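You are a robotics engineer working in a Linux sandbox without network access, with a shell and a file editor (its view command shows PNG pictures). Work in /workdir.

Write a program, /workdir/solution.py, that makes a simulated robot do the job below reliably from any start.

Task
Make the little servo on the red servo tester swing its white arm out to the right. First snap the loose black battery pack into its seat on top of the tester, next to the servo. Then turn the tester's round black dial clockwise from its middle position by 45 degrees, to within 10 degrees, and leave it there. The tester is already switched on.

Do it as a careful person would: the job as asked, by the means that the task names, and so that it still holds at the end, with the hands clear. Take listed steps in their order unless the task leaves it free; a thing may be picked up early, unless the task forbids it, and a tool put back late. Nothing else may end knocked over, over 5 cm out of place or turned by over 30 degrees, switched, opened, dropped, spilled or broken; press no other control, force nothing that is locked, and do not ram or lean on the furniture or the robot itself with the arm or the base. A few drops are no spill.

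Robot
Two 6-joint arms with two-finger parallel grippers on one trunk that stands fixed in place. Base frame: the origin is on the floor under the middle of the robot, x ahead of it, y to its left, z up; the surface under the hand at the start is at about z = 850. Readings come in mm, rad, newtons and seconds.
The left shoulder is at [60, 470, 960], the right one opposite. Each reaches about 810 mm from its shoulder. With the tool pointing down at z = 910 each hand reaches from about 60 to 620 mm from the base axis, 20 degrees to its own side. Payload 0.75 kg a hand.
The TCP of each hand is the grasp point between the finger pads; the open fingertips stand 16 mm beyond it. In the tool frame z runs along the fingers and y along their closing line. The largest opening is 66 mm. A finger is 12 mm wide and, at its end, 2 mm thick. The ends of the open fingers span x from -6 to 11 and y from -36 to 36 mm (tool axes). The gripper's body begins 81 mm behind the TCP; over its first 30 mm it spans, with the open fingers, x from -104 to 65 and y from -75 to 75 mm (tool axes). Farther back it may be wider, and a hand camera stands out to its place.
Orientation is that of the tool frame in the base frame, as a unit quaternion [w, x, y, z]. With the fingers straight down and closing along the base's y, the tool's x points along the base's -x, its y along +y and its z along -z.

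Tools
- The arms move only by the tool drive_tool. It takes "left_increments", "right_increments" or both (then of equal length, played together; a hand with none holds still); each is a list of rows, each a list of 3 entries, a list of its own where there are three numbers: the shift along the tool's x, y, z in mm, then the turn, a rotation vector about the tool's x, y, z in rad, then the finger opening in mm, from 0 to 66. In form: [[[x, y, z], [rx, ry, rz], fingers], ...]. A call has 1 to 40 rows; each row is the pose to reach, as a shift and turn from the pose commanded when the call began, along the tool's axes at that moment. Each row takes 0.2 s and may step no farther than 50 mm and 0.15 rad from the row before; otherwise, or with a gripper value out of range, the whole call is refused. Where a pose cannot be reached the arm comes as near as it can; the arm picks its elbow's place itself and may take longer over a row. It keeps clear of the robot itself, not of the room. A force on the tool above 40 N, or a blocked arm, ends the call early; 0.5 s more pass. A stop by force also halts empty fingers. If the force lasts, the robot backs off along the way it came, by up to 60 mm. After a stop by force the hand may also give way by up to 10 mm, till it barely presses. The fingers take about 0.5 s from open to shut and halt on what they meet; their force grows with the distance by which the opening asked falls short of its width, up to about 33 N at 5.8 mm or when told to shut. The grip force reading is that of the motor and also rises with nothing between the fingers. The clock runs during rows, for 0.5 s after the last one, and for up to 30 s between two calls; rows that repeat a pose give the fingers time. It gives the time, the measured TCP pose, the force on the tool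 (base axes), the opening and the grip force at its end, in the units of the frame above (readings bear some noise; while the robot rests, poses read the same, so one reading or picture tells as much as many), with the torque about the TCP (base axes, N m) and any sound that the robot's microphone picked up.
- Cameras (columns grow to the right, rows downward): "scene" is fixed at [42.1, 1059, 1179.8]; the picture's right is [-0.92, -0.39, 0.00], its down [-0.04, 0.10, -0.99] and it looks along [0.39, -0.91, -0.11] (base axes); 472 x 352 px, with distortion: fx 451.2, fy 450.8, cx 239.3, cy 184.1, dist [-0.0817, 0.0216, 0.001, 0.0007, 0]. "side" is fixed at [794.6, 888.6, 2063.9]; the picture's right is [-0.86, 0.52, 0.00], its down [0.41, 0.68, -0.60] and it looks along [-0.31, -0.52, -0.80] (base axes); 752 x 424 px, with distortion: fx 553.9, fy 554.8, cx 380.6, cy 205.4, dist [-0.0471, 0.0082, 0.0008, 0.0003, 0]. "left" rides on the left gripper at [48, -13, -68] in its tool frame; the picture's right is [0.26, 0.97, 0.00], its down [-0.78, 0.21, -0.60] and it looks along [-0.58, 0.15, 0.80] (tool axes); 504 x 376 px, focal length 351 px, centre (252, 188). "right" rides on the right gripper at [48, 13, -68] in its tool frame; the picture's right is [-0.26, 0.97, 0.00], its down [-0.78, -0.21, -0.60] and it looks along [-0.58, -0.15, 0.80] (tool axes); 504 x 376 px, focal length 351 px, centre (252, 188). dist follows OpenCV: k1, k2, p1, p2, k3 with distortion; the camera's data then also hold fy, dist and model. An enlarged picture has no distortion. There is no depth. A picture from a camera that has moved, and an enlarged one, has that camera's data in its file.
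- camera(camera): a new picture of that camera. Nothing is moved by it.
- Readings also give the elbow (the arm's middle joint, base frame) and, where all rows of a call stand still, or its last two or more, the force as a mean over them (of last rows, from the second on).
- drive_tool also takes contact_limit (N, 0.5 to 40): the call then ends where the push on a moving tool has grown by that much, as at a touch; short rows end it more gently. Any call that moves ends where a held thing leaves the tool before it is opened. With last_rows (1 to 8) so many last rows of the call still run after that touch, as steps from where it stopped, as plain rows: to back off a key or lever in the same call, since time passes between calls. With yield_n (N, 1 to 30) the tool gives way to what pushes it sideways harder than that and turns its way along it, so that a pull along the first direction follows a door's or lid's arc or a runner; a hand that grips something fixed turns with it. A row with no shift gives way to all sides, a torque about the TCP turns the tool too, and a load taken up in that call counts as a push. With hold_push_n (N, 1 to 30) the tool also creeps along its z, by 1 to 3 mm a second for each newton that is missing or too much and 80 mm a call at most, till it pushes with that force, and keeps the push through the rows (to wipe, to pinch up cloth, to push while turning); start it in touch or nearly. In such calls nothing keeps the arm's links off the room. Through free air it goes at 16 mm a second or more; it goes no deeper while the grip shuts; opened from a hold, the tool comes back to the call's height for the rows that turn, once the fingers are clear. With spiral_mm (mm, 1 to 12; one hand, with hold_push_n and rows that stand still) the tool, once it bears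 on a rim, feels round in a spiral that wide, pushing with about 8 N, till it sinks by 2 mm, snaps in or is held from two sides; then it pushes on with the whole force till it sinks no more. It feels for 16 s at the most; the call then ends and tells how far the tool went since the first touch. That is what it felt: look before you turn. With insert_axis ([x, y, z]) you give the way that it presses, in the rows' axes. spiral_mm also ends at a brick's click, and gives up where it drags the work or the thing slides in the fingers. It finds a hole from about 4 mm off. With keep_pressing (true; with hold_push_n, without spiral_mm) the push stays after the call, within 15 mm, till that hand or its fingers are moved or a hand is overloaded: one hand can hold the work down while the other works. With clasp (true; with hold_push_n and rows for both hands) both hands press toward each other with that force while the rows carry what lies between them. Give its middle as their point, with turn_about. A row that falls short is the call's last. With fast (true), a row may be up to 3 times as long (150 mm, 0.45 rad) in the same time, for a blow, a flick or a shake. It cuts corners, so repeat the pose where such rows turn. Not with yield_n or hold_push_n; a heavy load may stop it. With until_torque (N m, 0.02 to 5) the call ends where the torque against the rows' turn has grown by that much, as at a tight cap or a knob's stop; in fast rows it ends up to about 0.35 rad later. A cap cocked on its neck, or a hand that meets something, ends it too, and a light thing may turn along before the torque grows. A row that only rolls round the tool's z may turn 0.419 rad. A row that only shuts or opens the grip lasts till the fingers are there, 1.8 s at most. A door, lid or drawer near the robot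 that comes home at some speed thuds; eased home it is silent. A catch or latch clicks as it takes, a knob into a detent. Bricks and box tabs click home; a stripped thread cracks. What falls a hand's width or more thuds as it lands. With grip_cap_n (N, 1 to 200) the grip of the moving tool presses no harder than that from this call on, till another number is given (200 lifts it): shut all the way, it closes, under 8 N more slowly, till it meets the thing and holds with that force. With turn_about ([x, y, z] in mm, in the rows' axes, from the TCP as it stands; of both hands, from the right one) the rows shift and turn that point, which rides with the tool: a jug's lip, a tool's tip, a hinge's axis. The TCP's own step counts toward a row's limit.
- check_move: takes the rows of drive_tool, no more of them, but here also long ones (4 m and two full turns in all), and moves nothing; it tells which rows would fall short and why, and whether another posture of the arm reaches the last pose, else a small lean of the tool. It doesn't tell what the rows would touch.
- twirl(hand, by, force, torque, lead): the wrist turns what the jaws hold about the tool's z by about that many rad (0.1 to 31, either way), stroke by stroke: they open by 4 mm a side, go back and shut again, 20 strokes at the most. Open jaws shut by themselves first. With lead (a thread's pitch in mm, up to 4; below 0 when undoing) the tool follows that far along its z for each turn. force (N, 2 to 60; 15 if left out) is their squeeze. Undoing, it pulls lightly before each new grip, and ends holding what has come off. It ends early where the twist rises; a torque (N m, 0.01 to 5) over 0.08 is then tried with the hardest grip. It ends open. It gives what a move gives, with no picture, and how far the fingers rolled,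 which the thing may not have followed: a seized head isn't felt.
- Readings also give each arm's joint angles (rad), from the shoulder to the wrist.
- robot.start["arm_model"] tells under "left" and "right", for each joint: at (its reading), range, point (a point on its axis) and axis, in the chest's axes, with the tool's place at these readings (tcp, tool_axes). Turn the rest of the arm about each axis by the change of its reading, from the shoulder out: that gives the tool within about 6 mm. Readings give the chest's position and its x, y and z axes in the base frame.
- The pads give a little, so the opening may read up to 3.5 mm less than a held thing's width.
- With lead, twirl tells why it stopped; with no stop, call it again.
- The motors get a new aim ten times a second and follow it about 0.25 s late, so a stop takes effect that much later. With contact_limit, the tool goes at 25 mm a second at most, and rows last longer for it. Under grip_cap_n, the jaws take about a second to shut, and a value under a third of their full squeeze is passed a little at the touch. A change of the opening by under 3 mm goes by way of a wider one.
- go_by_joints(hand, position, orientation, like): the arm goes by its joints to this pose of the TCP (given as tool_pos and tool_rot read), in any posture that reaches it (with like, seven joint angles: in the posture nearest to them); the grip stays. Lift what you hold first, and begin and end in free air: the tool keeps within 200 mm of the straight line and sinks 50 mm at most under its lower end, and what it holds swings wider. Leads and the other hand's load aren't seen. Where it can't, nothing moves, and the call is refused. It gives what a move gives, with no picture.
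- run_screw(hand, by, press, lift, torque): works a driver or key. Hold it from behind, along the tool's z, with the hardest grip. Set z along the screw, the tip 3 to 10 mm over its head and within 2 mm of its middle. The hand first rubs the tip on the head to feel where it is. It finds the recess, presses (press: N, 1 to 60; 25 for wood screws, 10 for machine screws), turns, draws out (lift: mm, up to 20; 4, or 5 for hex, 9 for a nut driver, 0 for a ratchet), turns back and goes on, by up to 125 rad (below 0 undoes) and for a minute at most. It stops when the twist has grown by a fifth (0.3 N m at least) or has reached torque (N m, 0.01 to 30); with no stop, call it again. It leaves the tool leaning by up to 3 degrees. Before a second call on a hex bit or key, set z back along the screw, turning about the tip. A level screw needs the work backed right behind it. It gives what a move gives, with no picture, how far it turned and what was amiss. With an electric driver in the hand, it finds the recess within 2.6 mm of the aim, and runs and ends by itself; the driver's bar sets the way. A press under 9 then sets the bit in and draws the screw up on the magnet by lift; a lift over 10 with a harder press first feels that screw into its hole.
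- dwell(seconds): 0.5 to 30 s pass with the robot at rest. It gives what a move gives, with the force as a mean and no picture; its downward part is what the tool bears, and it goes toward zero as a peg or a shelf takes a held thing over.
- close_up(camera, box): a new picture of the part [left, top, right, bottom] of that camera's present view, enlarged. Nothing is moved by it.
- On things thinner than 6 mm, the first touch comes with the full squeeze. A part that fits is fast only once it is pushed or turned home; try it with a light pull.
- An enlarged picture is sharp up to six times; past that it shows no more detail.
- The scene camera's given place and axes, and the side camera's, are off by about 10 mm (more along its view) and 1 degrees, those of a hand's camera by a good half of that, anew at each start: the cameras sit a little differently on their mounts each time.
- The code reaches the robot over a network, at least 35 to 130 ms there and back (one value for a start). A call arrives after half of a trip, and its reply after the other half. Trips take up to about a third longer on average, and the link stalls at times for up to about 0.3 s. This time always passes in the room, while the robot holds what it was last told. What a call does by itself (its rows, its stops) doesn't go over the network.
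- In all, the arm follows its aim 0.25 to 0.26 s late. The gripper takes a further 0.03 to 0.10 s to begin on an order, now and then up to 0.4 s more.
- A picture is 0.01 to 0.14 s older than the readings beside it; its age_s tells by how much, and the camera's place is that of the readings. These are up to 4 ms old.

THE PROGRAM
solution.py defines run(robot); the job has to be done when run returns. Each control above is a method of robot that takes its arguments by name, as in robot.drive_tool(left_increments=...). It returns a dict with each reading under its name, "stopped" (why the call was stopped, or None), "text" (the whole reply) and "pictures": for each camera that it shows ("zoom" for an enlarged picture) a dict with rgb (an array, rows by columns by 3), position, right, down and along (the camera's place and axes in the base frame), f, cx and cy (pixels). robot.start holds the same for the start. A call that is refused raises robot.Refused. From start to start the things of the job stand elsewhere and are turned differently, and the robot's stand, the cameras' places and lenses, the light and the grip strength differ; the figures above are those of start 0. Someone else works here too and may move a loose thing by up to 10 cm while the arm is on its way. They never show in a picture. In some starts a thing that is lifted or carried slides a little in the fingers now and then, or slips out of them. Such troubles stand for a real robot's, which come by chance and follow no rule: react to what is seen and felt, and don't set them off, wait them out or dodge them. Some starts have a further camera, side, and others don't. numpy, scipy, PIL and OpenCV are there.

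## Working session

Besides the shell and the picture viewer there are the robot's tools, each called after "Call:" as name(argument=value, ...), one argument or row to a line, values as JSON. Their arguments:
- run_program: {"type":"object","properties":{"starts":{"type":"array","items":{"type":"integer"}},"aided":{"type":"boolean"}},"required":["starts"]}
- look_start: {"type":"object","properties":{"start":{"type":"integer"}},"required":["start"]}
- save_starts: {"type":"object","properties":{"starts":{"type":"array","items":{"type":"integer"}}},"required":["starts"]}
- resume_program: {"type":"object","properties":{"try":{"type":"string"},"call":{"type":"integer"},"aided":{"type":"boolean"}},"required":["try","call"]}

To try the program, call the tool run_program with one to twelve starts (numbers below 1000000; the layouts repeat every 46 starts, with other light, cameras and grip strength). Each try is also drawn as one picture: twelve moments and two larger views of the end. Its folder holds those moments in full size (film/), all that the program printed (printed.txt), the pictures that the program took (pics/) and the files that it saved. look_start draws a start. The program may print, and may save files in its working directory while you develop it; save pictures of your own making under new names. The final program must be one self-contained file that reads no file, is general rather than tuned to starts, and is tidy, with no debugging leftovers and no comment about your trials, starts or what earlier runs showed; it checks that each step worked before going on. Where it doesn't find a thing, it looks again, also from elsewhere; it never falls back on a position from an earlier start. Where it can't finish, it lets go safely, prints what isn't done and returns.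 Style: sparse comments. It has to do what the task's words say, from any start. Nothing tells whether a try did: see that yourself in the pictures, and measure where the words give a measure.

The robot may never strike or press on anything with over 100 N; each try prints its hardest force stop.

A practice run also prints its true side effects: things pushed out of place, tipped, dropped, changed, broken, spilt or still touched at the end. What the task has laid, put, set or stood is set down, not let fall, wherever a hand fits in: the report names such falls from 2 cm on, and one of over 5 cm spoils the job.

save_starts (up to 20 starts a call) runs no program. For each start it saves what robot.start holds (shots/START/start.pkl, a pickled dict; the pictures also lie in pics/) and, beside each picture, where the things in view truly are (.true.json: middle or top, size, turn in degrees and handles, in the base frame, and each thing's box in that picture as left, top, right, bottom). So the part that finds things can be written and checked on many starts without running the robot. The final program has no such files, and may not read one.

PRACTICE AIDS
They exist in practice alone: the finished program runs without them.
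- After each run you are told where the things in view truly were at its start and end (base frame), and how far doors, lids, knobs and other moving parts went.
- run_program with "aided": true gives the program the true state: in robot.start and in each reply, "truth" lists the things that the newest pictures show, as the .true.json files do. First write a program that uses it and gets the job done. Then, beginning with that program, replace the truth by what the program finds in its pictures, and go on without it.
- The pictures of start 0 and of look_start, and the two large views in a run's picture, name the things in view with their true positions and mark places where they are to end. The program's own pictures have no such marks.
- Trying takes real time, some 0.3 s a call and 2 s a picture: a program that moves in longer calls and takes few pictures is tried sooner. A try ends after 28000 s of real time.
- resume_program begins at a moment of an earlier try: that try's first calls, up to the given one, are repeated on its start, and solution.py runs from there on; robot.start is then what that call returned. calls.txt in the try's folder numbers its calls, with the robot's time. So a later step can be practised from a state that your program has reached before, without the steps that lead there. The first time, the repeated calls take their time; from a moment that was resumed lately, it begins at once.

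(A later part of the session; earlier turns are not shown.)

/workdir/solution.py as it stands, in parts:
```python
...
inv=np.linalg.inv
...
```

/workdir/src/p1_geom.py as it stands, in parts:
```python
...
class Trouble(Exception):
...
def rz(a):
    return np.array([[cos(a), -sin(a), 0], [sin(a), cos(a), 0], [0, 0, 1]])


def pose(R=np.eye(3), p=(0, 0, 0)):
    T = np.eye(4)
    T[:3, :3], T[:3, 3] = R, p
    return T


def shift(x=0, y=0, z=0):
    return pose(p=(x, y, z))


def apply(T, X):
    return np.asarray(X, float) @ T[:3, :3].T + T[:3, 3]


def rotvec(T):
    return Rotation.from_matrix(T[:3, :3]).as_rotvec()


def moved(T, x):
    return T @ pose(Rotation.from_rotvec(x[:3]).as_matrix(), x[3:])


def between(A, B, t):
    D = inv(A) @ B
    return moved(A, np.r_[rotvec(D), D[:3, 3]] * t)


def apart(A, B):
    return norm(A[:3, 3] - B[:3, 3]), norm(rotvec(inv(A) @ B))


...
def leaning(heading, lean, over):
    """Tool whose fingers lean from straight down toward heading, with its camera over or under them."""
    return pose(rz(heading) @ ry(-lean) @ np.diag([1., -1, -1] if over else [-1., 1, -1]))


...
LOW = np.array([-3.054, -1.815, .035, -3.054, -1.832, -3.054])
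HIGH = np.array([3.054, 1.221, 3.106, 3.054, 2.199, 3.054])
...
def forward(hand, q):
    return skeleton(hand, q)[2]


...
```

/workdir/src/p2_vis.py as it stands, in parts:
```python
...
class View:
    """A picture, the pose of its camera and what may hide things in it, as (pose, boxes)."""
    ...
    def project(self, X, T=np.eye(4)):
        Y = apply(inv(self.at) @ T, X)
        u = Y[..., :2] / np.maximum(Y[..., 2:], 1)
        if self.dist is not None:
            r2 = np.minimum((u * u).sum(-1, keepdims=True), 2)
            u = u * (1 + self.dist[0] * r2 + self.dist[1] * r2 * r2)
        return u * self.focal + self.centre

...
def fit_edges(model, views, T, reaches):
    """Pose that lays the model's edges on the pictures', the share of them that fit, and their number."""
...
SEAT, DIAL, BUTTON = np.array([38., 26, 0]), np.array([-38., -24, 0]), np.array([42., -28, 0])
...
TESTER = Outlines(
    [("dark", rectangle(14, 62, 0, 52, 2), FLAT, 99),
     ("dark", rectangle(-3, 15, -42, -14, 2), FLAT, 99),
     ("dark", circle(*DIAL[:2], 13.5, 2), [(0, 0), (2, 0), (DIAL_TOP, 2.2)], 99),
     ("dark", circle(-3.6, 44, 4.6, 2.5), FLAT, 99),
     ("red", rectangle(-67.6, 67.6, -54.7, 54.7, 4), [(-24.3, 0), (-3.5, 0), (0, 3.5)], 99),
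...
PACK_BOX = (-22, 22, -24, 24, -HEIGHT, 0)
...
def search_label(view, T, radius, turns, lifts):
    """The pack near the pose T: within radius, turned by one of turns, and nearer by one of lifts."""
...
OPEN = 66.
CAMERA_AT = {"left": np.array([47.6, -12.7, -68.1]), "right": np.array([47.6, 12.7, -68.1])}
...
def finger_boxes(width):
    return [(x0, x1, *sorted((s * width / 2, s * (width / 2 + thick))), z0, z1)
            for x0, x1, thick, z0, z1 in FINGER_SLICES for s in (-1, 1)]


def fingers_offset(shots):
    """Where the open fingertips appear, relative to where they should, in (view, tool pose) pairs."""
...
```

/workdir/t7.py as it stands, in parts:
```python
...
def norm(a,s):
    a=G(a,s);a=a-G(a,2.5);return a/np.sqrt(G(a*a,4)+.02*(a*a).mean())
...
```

```bash
cd /workdir; cat > src/p3_arm.py <<'E'

# ---------------------------------------------------------------- the arms

class Arm:
    """One arm. Friction leaves each joint short of its aim by a lag that depends on the way it last moved."""

    LEAST_STEP = np.array([.0006, .0007, .001, .002, .002, .005])

    def __init__(self, robot, hand):
        self.robot, self.hand = robot, hand
        self.lag = np.array([[.003, .043, .015, .005, .004, .007], [-.003, .006, -.001, -.006, -.003, -.007]])
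        self.camera_at = CAMERA_AT[hand]
        self.opening = OPEN
        self.read(robot.start)
        self.aim = self.tool

    def read(self, reply):
        h = self.hand
        self.reply = reply
        self.tool = pose(Rotation.from_quat(np.roll(reply[h + "_tool_rot"], -1)).as_matrix(), reply[h + "_tool_pos"])
        self.width, self.force = reply[h + "_width"], np.array(reply[h + "_contact_force"])
        self.q = joints(h, self.tool)
        if self.q is None:
            self.q = np.delete(reply[h + "_joint angles"], 2)

    def joints(self, T):
        q = joints(self.hand, T)
        if q is None or (q < LOW).any() or (q > HIGH).any():
            raise Trouble(f"a pose is out of the {self.hand} arm's reach")
        return q

    def command(self, q, way):
        lag = np.where(way > 0, self.lag[1], np.where(way < 0, self.lag[0], self.lag.mean(0)))
        return forward(self.hand, np.clip(q - lag, LOW + [0, 0, .2, 0, 0, 0], HIGH))

    def drive(self, aims, **options):
        """Sends commanded poses as rows; tells why the arm stopped early, if it did."""
        path, last = [], self.aim
        for aim in aims:
            far, turn = apart(last, aim)
            n = int(max(far / 45, turn / .13)) + 1
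            path += [between(last, aim, (k + 1) / n) for k in range(n)]
            last = aim
        for k in range(0, len(path), 40):
            steps = [inv(self.aim) @ aim for aim in path[k:k + 40]]
            rows = [[D[:3, 3].tolist(), rotvec(D).tolist(), self.opening] for D in steps]
            before = self.q
            self.read(self.robot.drive_tool(**{self.hand + "_increments": rows}, **options))
            if self.reply["stopped"]:
                self.aim = self.command(self.q, np.zeros(6))
                return self.reply["stopped"]
            self.aim = path[k:k + 40][-1]
        return None

    def go(self, T):
        """A long move through free air."""
        q = self.joints(T)
        aim = self.command(q, q - self.q)
        self.read(self.robot.go_by_joints(hand=self.hand, position=aim[:3, 3].tolist(), like=np.insert(q, 2, 0).tolist(),
                                          orientation=np.roll(Rotation.from_matrix(aim[:3, :3]).as_quat(), 1).tolist()))
        self.aim = aim

    def follow(self, poses, **options):
        qs = [self.q] + [self.joints(T) for T in poses]
        return self.drive([self.command(b, b - a) for a, b in zip(qs, qs[1:])], **options)

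    def line(self, goal, step=15., **options):
        far, turn = apart(self.tool, goal)
        n = int(max(far, turn * 150) / step) + 1
        return self.follow([between(self.tool, goal, k / n) for k in [.1] + list(range(1, n + 1))], **options)

    def settle(self, goal, tolerance, tries=6, point=(0, 0, 0)):
        """Small corrections until a point of the tool lies where the goal has it."""
        for _ in range(tries):
            miss = norm(apply(self.tool, point) - apply(goal, point))
            if miss < tolerance and apart(self.tool, goal)[1] < .015 * max(tolerance, 1):
                break
            want, before = self.joints(goal), self.q
            way = np.sign(want - before) * (abs(want - before) > self.LEAST_STEP)
            held = joints(self.hand, self.aim)
            aim = self.command(want, way)
            self.drive([aim])
            lag = self.q - joints(self.hand, aim)
            for j in np.flatnonzero(way):
                side = int(way[j] > 0)
                self.lag[side, j] += .5 * (lag[j] - self.lag[side, j])
            dbg('   settle', round(miss, 1), (1000 * (want - before)).round(), (1000 * (want - self.q)).round())
        return norm(apply(self.tool, point) - apply(goal, point))

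    def grip(self, opening, **options):
        self.opening = float(opening)
        self.drive([self.aim] * 3, **options)

    def look(self, blockers=()):
        picture = self.robot.camera(camera=self.hand)["pictures"][self.hand]
        view = View(picture, blockers=[(self.tool, finger_boxes(self.width)), *blockers])
        view.at[:3, 3] = apply(self.tool, self.camera_at)
        return view

    def close_up(self, view, X, T):
        """An enlarged view of the points X of a thing at T."""
        uv = np.clip(view.project(X, T).reshape(-1, 2), 0, view.size)
        size = view.size * np.clip(((uv.max(0) - uv.min(0) + 12) / view.size).max(), 1 / 6, 1)
        corner = np.clip((uv.max(0) + uv.min(0) - size) / 2, 0, view.size - size)
        reply = self.robot.close_up(camera=self.hand, box=[int(v) for v in np.r_[corner, corner + size]])
        return View(reply["pictures"]["zoom"], view.at, view.blockers)

E
cat > dbg.py <<'E'

import pickle as _pk, re as _re
np.set_printoptions(suppress=True, linewidth=170, precision=2)
_LOG = []
_OUT = []
def dbg(*a):
    _OUT.append(' '.join(str(x) for x in a))
def show(T):
    return f"{T[:3,3].round(1)} r{degrees(rotvec(T)).round(1)}"
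class Spy:
    def __init__(s, robot):
        s.r = robot; s.start = robot.start; s.Refused = robot.Refused; _LOG.append(('start', {}, robot.start))
    def __getattr__(s, name):
        def call(**k):
            r = getattr(s.r, name)(**k)
            _LOG.append((name, k, r))
            extra = [l for l in r['text'].split('\n') if not _re.match(r'(left|right)[_ ]|chest|time_s|taken|[\d.]+ times', l)]
            if extra or r['stopped']: dbg(f'  #{len(_LOG)-1}', name, r['stopped'], extra)
            return r
        return call
def dump():
    _pk.dump(_LOG, open('log.pkl', 'wb')); open('dbg.txt', 'w').write('\n'.join(_OUT) + '\n')
E
cat > exp.py <<'E'
def truth(robot,name):
    t=[t for t in robot.start['truth'] if t['name']==name][0]
    return pose(rz(radians(t['yaw'])),[t['centre'][0],t['centre'][1],880])
def run(robot):
    try: main(Spy(robot))
    except Exception:
        import traceback; dbg(traceback.format_exc())
    dump()
def see_tester(a,T,blockers=(),wide=False):
    v=a.look(blockers)
    if wide: T=max((fit_edges(TESTER,[v],T@shift(x,y,0),(20,14,9,6,4,2,2)) for x in(-8,8) for y in(-8,8)),key=lambda o:o[2])[0]
    T,q,n=fit_edges(TESTER,[v],T,(9,6,4,2,2));dbg('tester',len(_LOG)-1,show(T),round(q,2),n)
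    return T,v
def main(robot):
    R,L=Arm(robot,'right'),Arm(robot,'left');T=truth(robot,'servo tester');B=truth(robot,'battery pack')
    # gripper pictures
    R.go(shift(380,-300,1100)@leaning(.5,.6,False))
    L.go(shift(400,130,1240)@leaning(radians(-30),radians(45),True))
    G=shift(390,110,960)@leaning(radians(58),radians(85),False)
    for roll in (0,-pi/2,pi/2):
        R.go(shift(0,0,50*abs(roll)/1.57)@G@pose(rz(roll)));v=L.look();L.close_up(v,np.array([[x,y,z] for x in(-105,70) for y in (-75,75) for z in(-150,20)]),R.tool)
    R.go(shift(380,-200,1100)@leaning(.5,.6,False))
    L.go(shift(300,450,1150)@leaning(0,0,False))
    a=R;lean=radians(30);grasp=shift(0,0,-9)@leaning(pi,lean,True)
    a.go(shift(0,0,80)@B@grasp);v=a.look();o,sc=fingers_offset([(v,a.tool)]);a.camera_at=a.camera_at-o;dbg(o,sc)
    v=a.look();B,q=search_label(v,B,30,radians([-10,0,10]),(-15,0,15));dbg('pack',show(B),q)
    a.line(B@shift(0,0,35)@grasp);a.settle(B@shift(0,0,35)@grasp,1.5)
    v=a.look();B,q=search_label(v,B,8,[0],[0]);dbg('pack',show(B),q)
    a.line(B@grasp,step=8);a.settle(B@grasp,1.5)
    v=a.look();B,q=search_label(v,B,8,[0],[0]);dbg('pack',show(inv(a.tool@inv(grasp))@B),q)
    a.grip(0);dbg('width',a.width,a.reply['right_grasp_force'])
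    v=a.look();B,q=search_label(v,B,8,[0],[0]);dbg('held',show(inv(a.tool@inv(grasp))@B),q)
    a.line(shift(0,0,120)@a.tool)
    v=a.look();B,q=search_label(v,a.tool@inv(grasp),8,[0],[0]);dbg('held',show(inv(a.tool@inv(grasp))@B),q);held=inv(a.tool)@B
    # underside, seen by the scene and left cameras
    a.go(shift(420,-100,1080)@leaning(radians(50),radians(100),False))
    eye=apply(a.tool@held,[0,0,-30]);n=(a.tool@held)[:3,2];dbg('n',n,eye)
    L.go(shift(390,130,1150)@leaning(radians(-80),radians(10),False));v=L.look();L.close_up(v,np.array([[x,y,z] for x in(-50,50) for y in (-50,50) for z in(-60,20)]),a.tool@held)
    L.go(shift(300,450,1150)@leaning(0,0,False))
    over=lambda z:T@shift(*SEAT)@shift(0,0,30+z)@inv(held)
    a.go(over(110));T,v=see_tester(a,T,[(a.tool@held,[PACK_BOX])],True)
    for z in (60,30,12):
        a.line(over(z));a.settle(over(z),1);T,v=see_tester(a,T,[(a.tool@held,[PACK_BOX])])
        B,q=search_label(v,a.tool@held,8,[0],[0]);held=inv(a.tool)@B;dbg('rel',show(inv(T@shift(38,26,30))@B),q,'held',show(inv(a.tool@inv(grasp))@B))
    dbg('CALL',len(_LOG)-1)
    a.settle(over(8),.7,10);dbg('rel',show(inv(over(0)@held)@a.tool@held))
    for z in (5,2,-1,-5,-10,-15,-22,-30):
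        a.follow([over(z)]);dbg(z,'rel',show(inv(over(0)@held)@a.tool@held),a.force)
        T2,v=see_tester(a,T,[(a.tool@held,[PACK_BOX])]);B,q=search_label(v,a.tool@held,8,[0],[0]);dbg('    seen',show(inv(T2@shift(38,26,30))@B),round(q,2))
    a.line(a.tool);a.grip(60);a.line(shift(0,0,80)@a.tool)
    T2,v=see_tester(a,T,[(T@shift(38,26,30),[PACK_BOX])]);B,q=search_label(v,T2@shift(38,26,30),8,[0],[0]);dbg('    seen',show(inv(T2@shift(38,26,30))@B),round(q,2))
E
cat src/p1_geom.py src/p2_vis.py src/p3_arm.py dbg.py > lib.py; cat lib.py exp.py > solution.py
python3 - <<'E'
from lib import *
print(joints('left',shift(400,130,1240)@leaning(radians(-30),radians(45),True)))
G=shift(390,110,960)@leaning(radians(58),radians(85),False)
for roll in (0,-pi/2,pi/2):print(joints('right',G@pose(rz(roll))))
print(joints('right',shift(420,-100,1080)@leaning(radians(50),radians(100),False)),joints('left',shift(390,130,1150)@leaning(radians(-80),radians(10),False)))
E
```

```text
[ 0.89  0.05  1.1  -0.27  1.26 -2.79]
[ 1.07  0.66  1.57 -3.03  0.57  3.06]
[ 1.07  0.66  1.57 -3.03  0.57  1.48]
[ 1.07  0.66  1.57 -3.03  0.57 -1.66]
[ 0.75  0.14  2.18  3.    0.93 -3.03] [ 0.76  0.43  0.65  0.11  1.91 -0.6 ]
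```

```bash
cd /workdir; ls; cat src/p1_geom.py; cat src/p2_vis.py
```

```text
dbg.py
exp.py
fit0.pkl
fit1.pkl
fitb0.pkl
fitb1.pkl
kin.py
lib.py
mont.py
pics
runs
shots
solution.py
src
start0
t1.py
t10.py
t11.py
t12.py
t2.py
t3.py
t4.py
t5.py
t6.py
t7.py
t8.py
t9.py
tab.py
v
vis0.py
"""Snap the battery pack onto the servo tester, then turn the tester's dial 45 degrees clockwise.

Poses are 4x4 matrices in mm. The frames of the tester and of the pack lie in the middle of their top
faces, with the print upright. The readings are off by an amount that changes with the arm's posture,
so each thing is measured anew by the camera of the hand that is about to touch it.
"""
import itertools

import cv2
import numpy as np
from numpy import cos, degrees, pi, radians, sin
from numpy.linalg import inv, norm
from scipy.spatial.transform import Rotation


class Trouble(Exception):
    pass


# ---------------------------------------------------------------- geometry

def rx(a):
    return np.array([[1, 0, 0], [0, cos(a), -sin(a)], [0, sin(a), cos(a)]])


def ry(a):
    return np.array([[cos(a), 0, sin(a)], [0, 1, 0], [-sin(a), 0, cos(a)]])


def rz(a):
    return np.array([[cos(a), -sin(a), 0], [sin(a), cos(a), 0], [0, 0, 1]])


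def pose(R=np.eye(3), p=(0, 0, 0)):
    T = np.eye(4)
    T[:3, :3], T[:3, 3] = R, p
    return T


def shift(x=0, y=0, z=0):
    return pose(p=(x, y, z))


def apply(T, X):
    return np.asarray(X, float) @ T[:3, :3].T + T[:3, 3]


def rotvec(T):
    return Rotation.from_matrix(T[:3, :3]).as_rotvec()


def moved(T, x):
    return T @ pose(Rotation.from_rotvec(x[:3]).as_matrix(), x[3:])


def between(A, B, t):
    D = inv(A) @ B
    return moved(A, np.r_[rotvec(D), D[:3, 3]] * t)


def apart(A, B):
    return norm(A[:3, 3] - B[:3, 3]), norm(rotvec(inv(A) @ B))


def yaw(T):
    return np.arctan2(T[1, 0] - T[0, 1], T[0, 0] + T[1, 1])


def tilt(T):
    return np.arccos(np.clip(T[2, 2], -1, 1))


def level(T):
    return pose(rz(yaw(T)), T[:3, 3])


def wrap(a):
    return (a + pi) % (2 * pi) - pi


def leaning(heading, lean, over):
    """Tool whose fingers lean from straight down toward heading, with its camera over or under them."""
    return pose(rz(heading) @ ry(-lean) @ np.diag([1., -1, -1] if over else [-1., 1, -1]))


# ---------------------------------------------------------------- kinematics

HANDS = ("left", "right")
SIDE = {"left": -1, "right": 1}
UPPER, UPPER_BEND, FORE, TOOL = np.hypot(59.55, 300), np.arctan2(59.55, 300), 300., 200.
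LOW = np.array([-3.054, -1.815, .035, -3.054, -1.832, -3.054])
HIGH = np.array([3.054, 1.221, 3.106, 3.054, 2.199, 3.054])
SHOULDER = {"left": np.array([60, 470, 960.]), "right": np.array([60, -470, 960.])}


def skeleton(hand, q):
    """Elbow, wrist and tool pose at the joint angles q."""
    s = SIDE[hand]
    waist = rz(s * q[0])
    fore = waist @ ry(q[1] + q[2] - pi / 2)
    elbow = SHOULDER[hand] + (waist @ ry(q[1] + UPPER_BEND))[:, 2] * UPPER
    wrist = elbow + fore[:, 0] * FORE
    R = fore @ rx(s * q[3]) @ ry(q[4]) @ rx(s * q[5]) @ ry(pi / 2)
    return elbow, wrist, pose(R, wrist + R[:, 2] * TOOL)


def forward(hand, q):
    return skeleton(hand, q)[2]


def joints(hand, T):
    """Joint angles for a tool pose, or None beyond the arm's length."""
    w = T[:3, 3] - T[:3, 2] * TOOL - SHOULDER[hand]
    c = (w @ w - UPPER ** 2 - FORE ** 2) / (2 * UPPER * FORE)
    if abs(c) >= 1:
        return None
    bend, waist, s = np.arccos(c), np.arctan2(w[1], w[0]), SIDE[hand]
    upper = np.arctan2(np.hypot(w[0], w[1]), w[2]) - np.arctan2(FORE * sin(bend), UPPER + FORE * c)
    M = (rz(waist) @ ry(upper + bend - pi / 2)).T @ T[:3, :3] @ ry(-pi / 2)
    return np.array([s * waist, upper - UPPER_BEND, bend + UPPER_BEND, s * np.arctan2(M[1, 0], -M[2, 0]),
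                     np.arccos(np.clip(M[0, 0], -1, 1)), s * np.arctan2(M[0, 1], M[0, 2])])


# ---------------------------------------------------------------- pictures

class View:
    """A picture, the pose of its camera and what may hide things in it, as (pose, boxes)."""

    def __init__(self, picture, at=None, blockers=()):
        u, _, v = np.linalg.svd(np.c_[picture["right"], picture["down"], picture["along"]])
        self.at = pose(u @ v, picture["position"]) if at is None else at
        self.blockers = list(blockers)
        self.focal = np.array([picture["f"], picture.get("fy", picture["f"])])
        self.centre = np.array([picture["cx"], picture["cy"]]) - .5
        self.dist = picture.get("dist")
        self.rgb = np.asarray(picture["rgb"], np.float32)
        self.size = np.array(self.rgb.shape[1::-1])
        r, g, b = self.rgb.transpose(2, 0, 1).copy()
        self.layers = {"red": r, "green": g, "redness": r - (g + b) / 2, "yellowness": g - b}

    def project(self, X, T=np.eye(4)):
        Y = apply(inv(self.at) @ T, X)
        u = Y[..., :2] / np.maximum(Y[..., 2:], 1)
        if self.dist is not None:
            r2 = np.minimum((u * u).sum(-1, keepdims=True), 2)
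            u = u * (1 + self.dist[0] * r2 + self.dist[1] * r2 * r2)
        return u * self.focal + self.centre

    def shows(self, X, T=np.eye(4), border=2):
        uv = self.project(X, T)
        ok = ((uv > border) & (uv < self.size - 1 - border)).all(-1)
        for at, boxes in self.blockers:
            ok &= ~hidden(apply(inv(at) @ T, X), apply(inv(at), self.at[:3, 3]), boxes)
        return ok

    def on_plane(self, uv, z):
        ray = self.at[:3, :3] @ np.r_[(uv - self.centre) / self.focal, 1]
        return self.at[:3, 3] + ray * (z - self.at[2, 3]) / min(ray[2], -1e-3)


def sample(image, uv):
    flat = np.clip(uv, -9, 9000).astype(np.float32).reshape(len(uv), -1, 2)
    out = cv2.remap(image, flat, None, cv2.INTER_LINEAR, borderMode=cv2.BORDER_REPLICATE)
    return out.reshape(uv.shape[:-1] + image.shape[2:])


def blur(image, sigma):
    return cv2.GaussianBlur(np.asarray(image, np.float32), None, sigma)


def grid(x0, x1, y0, y1, step):
    return np.stack(np.meshgrid(np.arange(x0, x1 + 1e-6, step), np.arange(y0, y1 + 1e-6, step), [0.]), -1)[:, :, 0]


def hidden(X, eye, boxes):
    """Points whose line of sight enters one of the boxes (x0, x1, y0, y1, z0, z1)."""
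    out = np.zeros(X.shape[:-1], bool)
    ray = eye - X + 1e-9
    for box in np.reshape(boxes, (-1, 3, 2)):
        a, b = (box[:, 0] - X) / ray, (box[:, 1] - X) / ray
        enter, leave = np.minimum(a, b).max(-1), np.maximum(a, b).min(-1)
        out |= (enter < leave) & (enter > 0) & (enter < 1)
    return out


def rectangle(x0, x1, y0, y1, step=1.5):
    corners = np.array([[x0, y0], [x1, y0], [x1, y1], [x0, y1], [x0, y0]], float)
    points, normals = [], []
    for a, b in zip(corners, corners[1:]):
        length = norm(b - a)
        n = max(1, int(.75 * length / step))
        points += [(a + b) / 2 + (b - a) / length * step * (k - (n - 1) / 2) for k in range(n)]
        normals += [np.array([b[1] - a[1], a[0] - b[0]]) / length] * n
    return np.array(points), np.array(normals)


def circle(x, y, r, step=1.5):
    a = np.linspace(0, 2 * pi, max(8, int(2 * pi * r / step)), endpoint=False)
    normals = np.c_[cos(a), sin(a)]
    return normals * r + [x, y], normals


class Outlines:
    """Edges of upright parts: (kind, outline, [(height, inset), ...], farthest search in mm)."""

    def __init__(self, parts, solids):
        rings = max(len(part[2]) for part in parts)
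        self.points = np.vstack([
            np.stack([np.c_[p - n * inset, np.full(len(p), z)] for z, inset in (profile * rings)[:rings]], 1)
            for _, (p, n), profile, _ in parts])
        self.normals = np.vstack([np.c_[n, np.zeros(len(n))] for _, (_, n), _, _ in parts])
        self.kinds = np.array([kind for kind, (p, _), _, _ in parts for _ in p])
        self.limits = np.array([limit for _, (p, _), _, limit in parts for _ in p])
        self.solids = solids


EDGE_KINDS = {"dark": ("red", -1, .25), "light": ("green", 1, .2), "red": ("redness", 1, .45),
              "yellow": ("yellowness", 1, .35)}


def find_edges(model, view, T, reach):
    """For each visible edge point: the point, its normal in the picture, the edge's place along it, found."""
    eye = apply(inv(T), view.at[:3, 3])
    along = np.cross([0, 0, 1], model.normals)
    outward = np.cross(along, model.points[:, 0] - eye)
    outward *= np.sign((outward * model.normals).sum(1, keepdims=True))
    X = model.points[np.arange(len(along)), np.einsum("nkj,nj->nk", model.points, outward).argmax(1)]
    seen = view.shows(X, T, 6) & ~hidden(X + [0, 0, .3], eye, model.solids)
    if seen.sum() < 6:
        return None
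    X, along, kinds, limits = X[seen], along[seen], model.kinds[seen], model.limits[seen]
    uv = view.project(X, T)
    along = view.project(X + along, T) - uv
    normal = np.c_[along[:, 1], -along[:, 0]] / norm(along, axis=1, keepdims=True)
    scale = ((view.project(X + model.normals[seen], T) - uv) * normal).sum(1)
    normal *= np.sign(scale)[:, None]
    s = np.arange(-np.ceil(reach) - 3, np.ceil(reach) + 3.1, .5)
    lines = (uv[:, None, None] + normal[:, None, None] * s[:, None]
             + along[:, None, None] * np.linspace(-.45, .45, 4)[:, None, None])
    s = s[4:-4]
    offset, found = np.zeros(len(X)), np.zeros(len(X), bool)
    for kind in set(kinds):
        layer, sign, contrast = EDGE_KINDS[kind]
        mine = kinds == kind
        profile = cv2.GaussianBlur(sample(view.layers[layer], lines[mine]).mean(1) * sign, (7, 1), 1.2)
        slope, inner, outer = (profile[:, :-2] - profile[:, 2:])[:, 3:-3], profile[:, :-8], profile[:, 8:]
        step = (inner - outer) / (abs(inner) + abs(outer) + 4)
        limit = np.clip(limits[mine] * abs(scale[mine]), 1.5, reach)[:, None]
        peak = np.pad((slope[:, 1:-1] >= slope[:, :-2]) & (slope[:, 1:-1] > slope[:, 2:]), ((0, 0), (1, 1)))
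        peak &= (abs(s) <= limit) & (step > .6 * contrast) & (inner - outer > 3)
        score = peak * np.minimum(step, 2 * contrast) * (1 - .4 * (s / limit) ** 2)
        row, k = np.arange(len(score)), np.clip(score.argmax(1), 1, len(s) - 2)
        a, b, c = slope[row, k - 1], slope[row, k], slope[row, k + 1]
        offset[mine] = s[k] + .25 * np.clip((a - c) / np.minimum(a - 2 * b + c, -1e-6), -1, 1)
        found[mine] = score[row, k] > 0
    return X, normal, (uv * normal).sum(1) + offset, found


def fit_edges(model, views, T, reaches):
    """Pose that lays the model's edges on the pictures', the share of them that fit, and their number."""
    nudges = np.diag([1e-4] * 3 + [1e-2] * 3)
    for reach in reaches:
        edges = [(v, (v.focal[0] / 351) ** .5) for v in views]
        edges = [(v, unit, e) for v, unit in edges if (e := find_edges(model, v, T, reach * unit)) is not None]
        if not edges:
            return T, 0, 0

        def misses(T):
            return np.concatenate([((v.project(X, T) * n).sum(1) - at) / unit for v, unit, (X, n, at, _) in edges])

        found = np.concatenate([e[3] for _, _, e in edges])
        for share in (.5, .35, .25):
            r = misses(T)
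            J = np.stack([(misses(moved(T, d)) - r) / d.sum() for d in nudges], 1)
            w = found / (1 + (r / max(reach * share, .4)) ** 2) ** 2
            damping = np.diag([30 * reach ** 2] * 3 + [.01] * 3)
            T = moved(T, -np.linalg.solve(J.T @ (J * w[:, None]) + damping, J.T @ (w * r)))
    fits = found & (abs(misses(T)) < .8)
    return T, fits.mean(), fits.sum()


# ---------------------------------------------------------------- the tester

HEIGHT = 30.
SEAT, DIAL, BUTTON = np.array([38., 26, 0]), np.array([-38., -24, 0]), np.array([42., -28, 0])
DIAL_TOP = 18.
FLAT = [(0, 0)]
TESTER = Outlines(
    [("dark", rectangle(14, 62, 0, 52, 2), FLAT, 99),
     ("dark", rectangle(-3, 15, -42, -14, 2), FLAT, 99),
     ("dark", circle(*DIAL[:2], 13.5, 2), [(0, 0), (2, 0), (DIAL_TOP, 2.2)], 99),
     ("dark", circle(-3.6, 44, 4.6, 2.5), FLAT, 99),
     ("red", rectangle(-67.6, 67.6, -54.7, 54.7, 4), [(-24.3, 0), (-3.5, 0), (0, 3.5)], 99),
     ("yellow", circle(*BUTTON[:2], 7.8), [(0, 0), (5.6, 0), (6.6, 1)], 99),
     ("light", circle(-28, 26, 5.5), [(39.3, 0), (42.3, 0)], 4),
     ("light", rectangle(45.3, 50.7, 15.7, 18.3, 1.2), FLAT, 3),
     ("light", rectangle(25, 31, 14.7, 16.05, 2.2), FLAT, 2),
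     ("light", rectangle(27.3, 28.7, 12.4, 18.4, 2.2), FLAT, 2)]
    + [("yellow", circle(x, 26, 4.45), [(0, 0), (.5, 0)], 3) for x in (28, 48)]
    + [("light", circle(x, y, 2.1), [(.3, 0)], 3) for x, y in ((-62, -49), (62, -49), (-62, 49))],
    [(-58, -18, 16, 36, 0, 36), (-65, -11, 16, 36, 24, 28), (-46, -30, -32, -16, 0, 17), (1, 11, -38, -18, 0, 6)])


# ---------------------------------------------------------------- the pack

PACK_BOX = (-22, 22, -24, 24, -HEIGHT, 0)
LETTER_STROKES = [
    (-16.49, 5.62, -16.27, 10.29, -14.33, 5.68, -12.32, 10.27, -12.19, 5.57), (-10.59, 8.48, -9.65, 9.12, -8.44, 8.77,
    -7.99, 5.33), (-8.64, 7.49, -10.5, 7.27, -10.85, 5.91, -9.77, 5.32, -8.31, 6.2), (-6.53, 8.86, -6.57, 5.5),
    (-6.58, 8.44, -5.4, 8.97), (-4.18, 8.83, -4.2, 5.53), (-4.2, 8.46, -3.04, 8.96), (-0.91, 8.99, -1.84, 8.31, -1.87,
    6.08, -0.68, 5.24, 0.73, 5.92, 0.76, 8.33, -0.22, 9.01), (1.7, 8.85, 2.75, 5.31, 3.99, 8.9, 5.15, 5.31, 6.26,
    8.82), (6.94, 8.82, 8.31, 5.24, 9.73, 8.8), (11.85, 8.92, 10.85, 8.26, 10.78, 6.05, 11.94, 5.15, 13.37, 5.78,
    13.48, 8.12, 12.61, 8.88), (14.99, 10.12, 14.97, 5.38), (16.67, 9.56, 16.59, 5.49, 17.31, 5.24), (16.18, 8.75,
    17.29, 8.77), (-15.14, -0.04, -12.68, -0.09, -12.12, 1.28, -12.75, 2.02, -15.08, 2.12, -15.09, -2.37, -12.47,
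    -2.27, -11.82, -1.26, -12.76, 0.14), (-10.79, -2.4, -8.78, 2.31, -6.84, -2.43), (-10.05, -0.9, -7.71, -0.91),
    (-6.61, 2.03, 1.38, 1.97), (-4.86, 2.07, -4.87, -2.45), (-0.38, 1.99, -0.41, -2.49), (5.85, 1.95, 2.72, 1.97, 2.7,
    -2.47, 5.98, -2.5), (2.64, -0.19, 5.62, -0.21), (7.41, -2.54, 7.42, 1.96, 10.23, 1.85, 10.96, 0.89, 10.37, -0.36,
    7.48, -0.53), (9.4, -0.44, 10.85, -2.6), (12.21, 1.97, 13.95, -0.73, 15.72, 1.94), (13.94, -0.54, 13.94, -2.59),
    (-5.42, -10.29, -5.45, -5.64, -7.87, -9.19, -4.7, -9.27), (-3.28, -9.97, -3.32, -10.35), (-0.92, -8.06, -1.66,
    -6.72, -0.93, -5.72, 0.54, -5.81, 1.08, -6.95, 0.51, -7.69, -1.69, -8.55, -1.38, -10.3, 0.53, -10.43, 1.2, -9.18,
    0.36, -7.81), (4.22, -5.85, 6.16, -10.55, 8.14, -5.88)]
SIGN_BOXES = [(-10, -18.23, 2.61, .64), (-10, -18.23, .64, 2.61), (10, -16.99, 2.37, 1.16)]
LABEL_STEP = .25
LABEL_GRID = grid(-19, 19, -22.5, 13, LABEL_STEP)


def draw_label(X):
    """The white print on the pack's top, 0 to 1, at the points X."""
    xy = X[..., :2]
    gap = np.min([(abs(xy - box[:2]) - box[2:]).max(-1) for box in SIGN_BOXES], 0)
    for stroke in LETTER_STROKES:
        corners = np.reshape(stroke, (-1, 2))
        for a, b in zip(corners, corners[1:]):
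            t = np.clip((xy - a) @ (b - a) / ((b - a) @ (b - a)), 0, 1)
            gap = np.minimum(gap, norm(xy - a - t[..., None] * (b - a), axis=-1) - .4)
    return np.clip(.5 - gap / .3, 0, 1).astype(np.float32)


LABEL = draw_label(LABEL_GRID)


def contrast_of(image, sigma, step=LABEL_STEP):
    a = blur(image, sigma / step)
    a = a - blur(a, 2.5 / step)
    return a / np.sqrt(blur(a * a, 4 / step) + .02 * (a * a).mean() + 1e-9)


def fit_label(view, T, blurs=(1.2, 1, .8, .6, .5, .4, .3, .3, .3)):
    """Pose that lays the pack's print on the picture, and how well the two agree, up to 1."""
    X = LABEL_GRID
    for sigma in blurs:
        seen = view.shows(X, T)
        if seen.mean() < .4:
            return T, 0
        have, want = contrast_of(sample(view.layers["green"], view.project(X, T)), sigma), contrast_of(LABEL, sigma)
        gy, gx = np.gradient((have + want) / 2, LABEL_STEP)
        ray = X - apply(inv(T), view.at[:3, 3])
        g = np.stack([gx, gy, -(gx * ray[..., 0] + gy * ray[..., 1]) / ray[..., 2]], -1)
        J, r = np.concatenate([np.cross(X, g), g], -1)[seen], (have - want)[seen]
        w = 1 / (1 + blur((have - want) ** 2, 8)[seen] / .5)
        damping = np.diag([1e5 * sigma ** 4] * 3 + [1] * 3)
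        T = moved(T, -np.linalg.solve(J.T @ (J * w[:, None]) + damping, J.T @ (w * r)))
    return T, np.corrcoef(have[seen], want[seen])[0, 1]


def search_label(view, T, radius, turns, lifts):
    """The pack near the pose T: within radius, turned by one of turns, and nearer by one of lifts."""
    step, guesses = 1., []
    want = contrast_of(cv2.resize(blur(LABEL, 2), (39, 36), interpolation=cv2.INTER_AREA), .6, step)
    X = grid(-19 - radius, 19 + radius, -22.25 - radius, 12.75 + radius, step)
    toward = apply(inv(T), view.at[:3, 3])
    image = blur(view.layers["green"], .4 * view.focal[0] / norm(toward))
    for turn, lift in itertools.product(turns, lifts):
        U = T @ pose(rz(turn), toward / norm(toward) * lift)
        score = cv2.matchTemplate(contrast_of(sample(image, view.project(X, U)), .6, step), want, cv2.TM_CCOEFF_NORMED)
        _, best, _, (x, y) = cv2.minMaxLoc(score)
        guesses.append((best, U @ shift(x * step - radius, y * step - radius)))
    fits = []
    for _, U in sorted(guesses, key=lambda guess: -guess[0])[:3]:
        fits.append(fit_label(view, U))
        if fits[-1][1] > .85:
            break
    return max(fits, key=lambda fit: fit[1])


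# ---------------------------------------------------------------- the gripper

OPEN = 66.
CAMERA_AT = {"left": np.array([47.6, -12.7, -68.1]), "right": np.array([47.6, 12.7, -68.1])}
CAMERA_ALONG = {"left": np.array([-.577, .153, .802]), "right": np.array([-.577, -.153, .802])}
FINGER_OUTLINE = np.array([[-11.5, 35.5, -14], [-1.6, 33, 16], [8.8, 33, 16], [14.6, 46.9, -14]])
FINGER_SLICES = [(-5, 11, 5, 6, 16), (-8, 13, 9, -4, 6), (-12, 16, 13, -14, -4), (-17, 20, 16, -30, -14),
                 (-24, 28, 20, -55, -30), (-26, 30, 22, -81, -55)]


def finger_boxes(width):
    return [(x0, x1, *sorted((s * width / 2, s * (width / 2 + thick))), z0, z1)
            for x0, x1, thick, z0, z1 in FINGER_SLICES for s in (-1, 1)]


def fingers_offset(shots):
    """Where the open fingertips appear, relative to where they should, in (view, tool pose) pairs."""
    t = np.linspace(.12, .88, 10)[:, None]
    sides = [(a * [1, s, 1], b * [1, s, 1]) for s in (1, -1) for a, b in zip(FINGER_OUTLINE, FINGER_OUTLINE[1:])]
    X = np.vstack([a + t * (b - a) for a, b in sides])
    along = np.repeat([(b - a) / norm(b - a) for a, b in sides], len(t), 0)
    view, tool = shots[0]
    uv = view.project(X, tool)
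    along = view.project(X + along, tool) - uv
    normal = (np.c_[along[:, 1], -along[:, 0]] / norm(along, axis=1, keepdims=True)).reshape(2, -1, 2)
    uv = uv.reshape(normal.shape)
    normal = (normal * np.sign(((uv - uv.mean(1, keepdims=True)) * normal).sum((1, 2), keepdims=True))).reshape(-1, 2)
    image = np.mean([blur(np.log(v.rgb.sum(2) + 20), 1) for v, _ in shots], 0)
    best, score = np.zeros(3), 0
    for step, count, gap in ((1.5, 12, 6), (.5, 4, 3), (.15, 4, 1.5)):
        tries = best + step * np.array(list(itertools.product(range(-count, count + 1), repeat=3)))
        uv = view.project(X + tries[:, None], tool)
        scores = np.clip(sample(image, uv + gap * normal) - sample(image, uv - gap * normal), -1, gap ** .5 / 2).mean(1)
        best, score = tries[scores.argmax()], scores.max()
    return best, score
```

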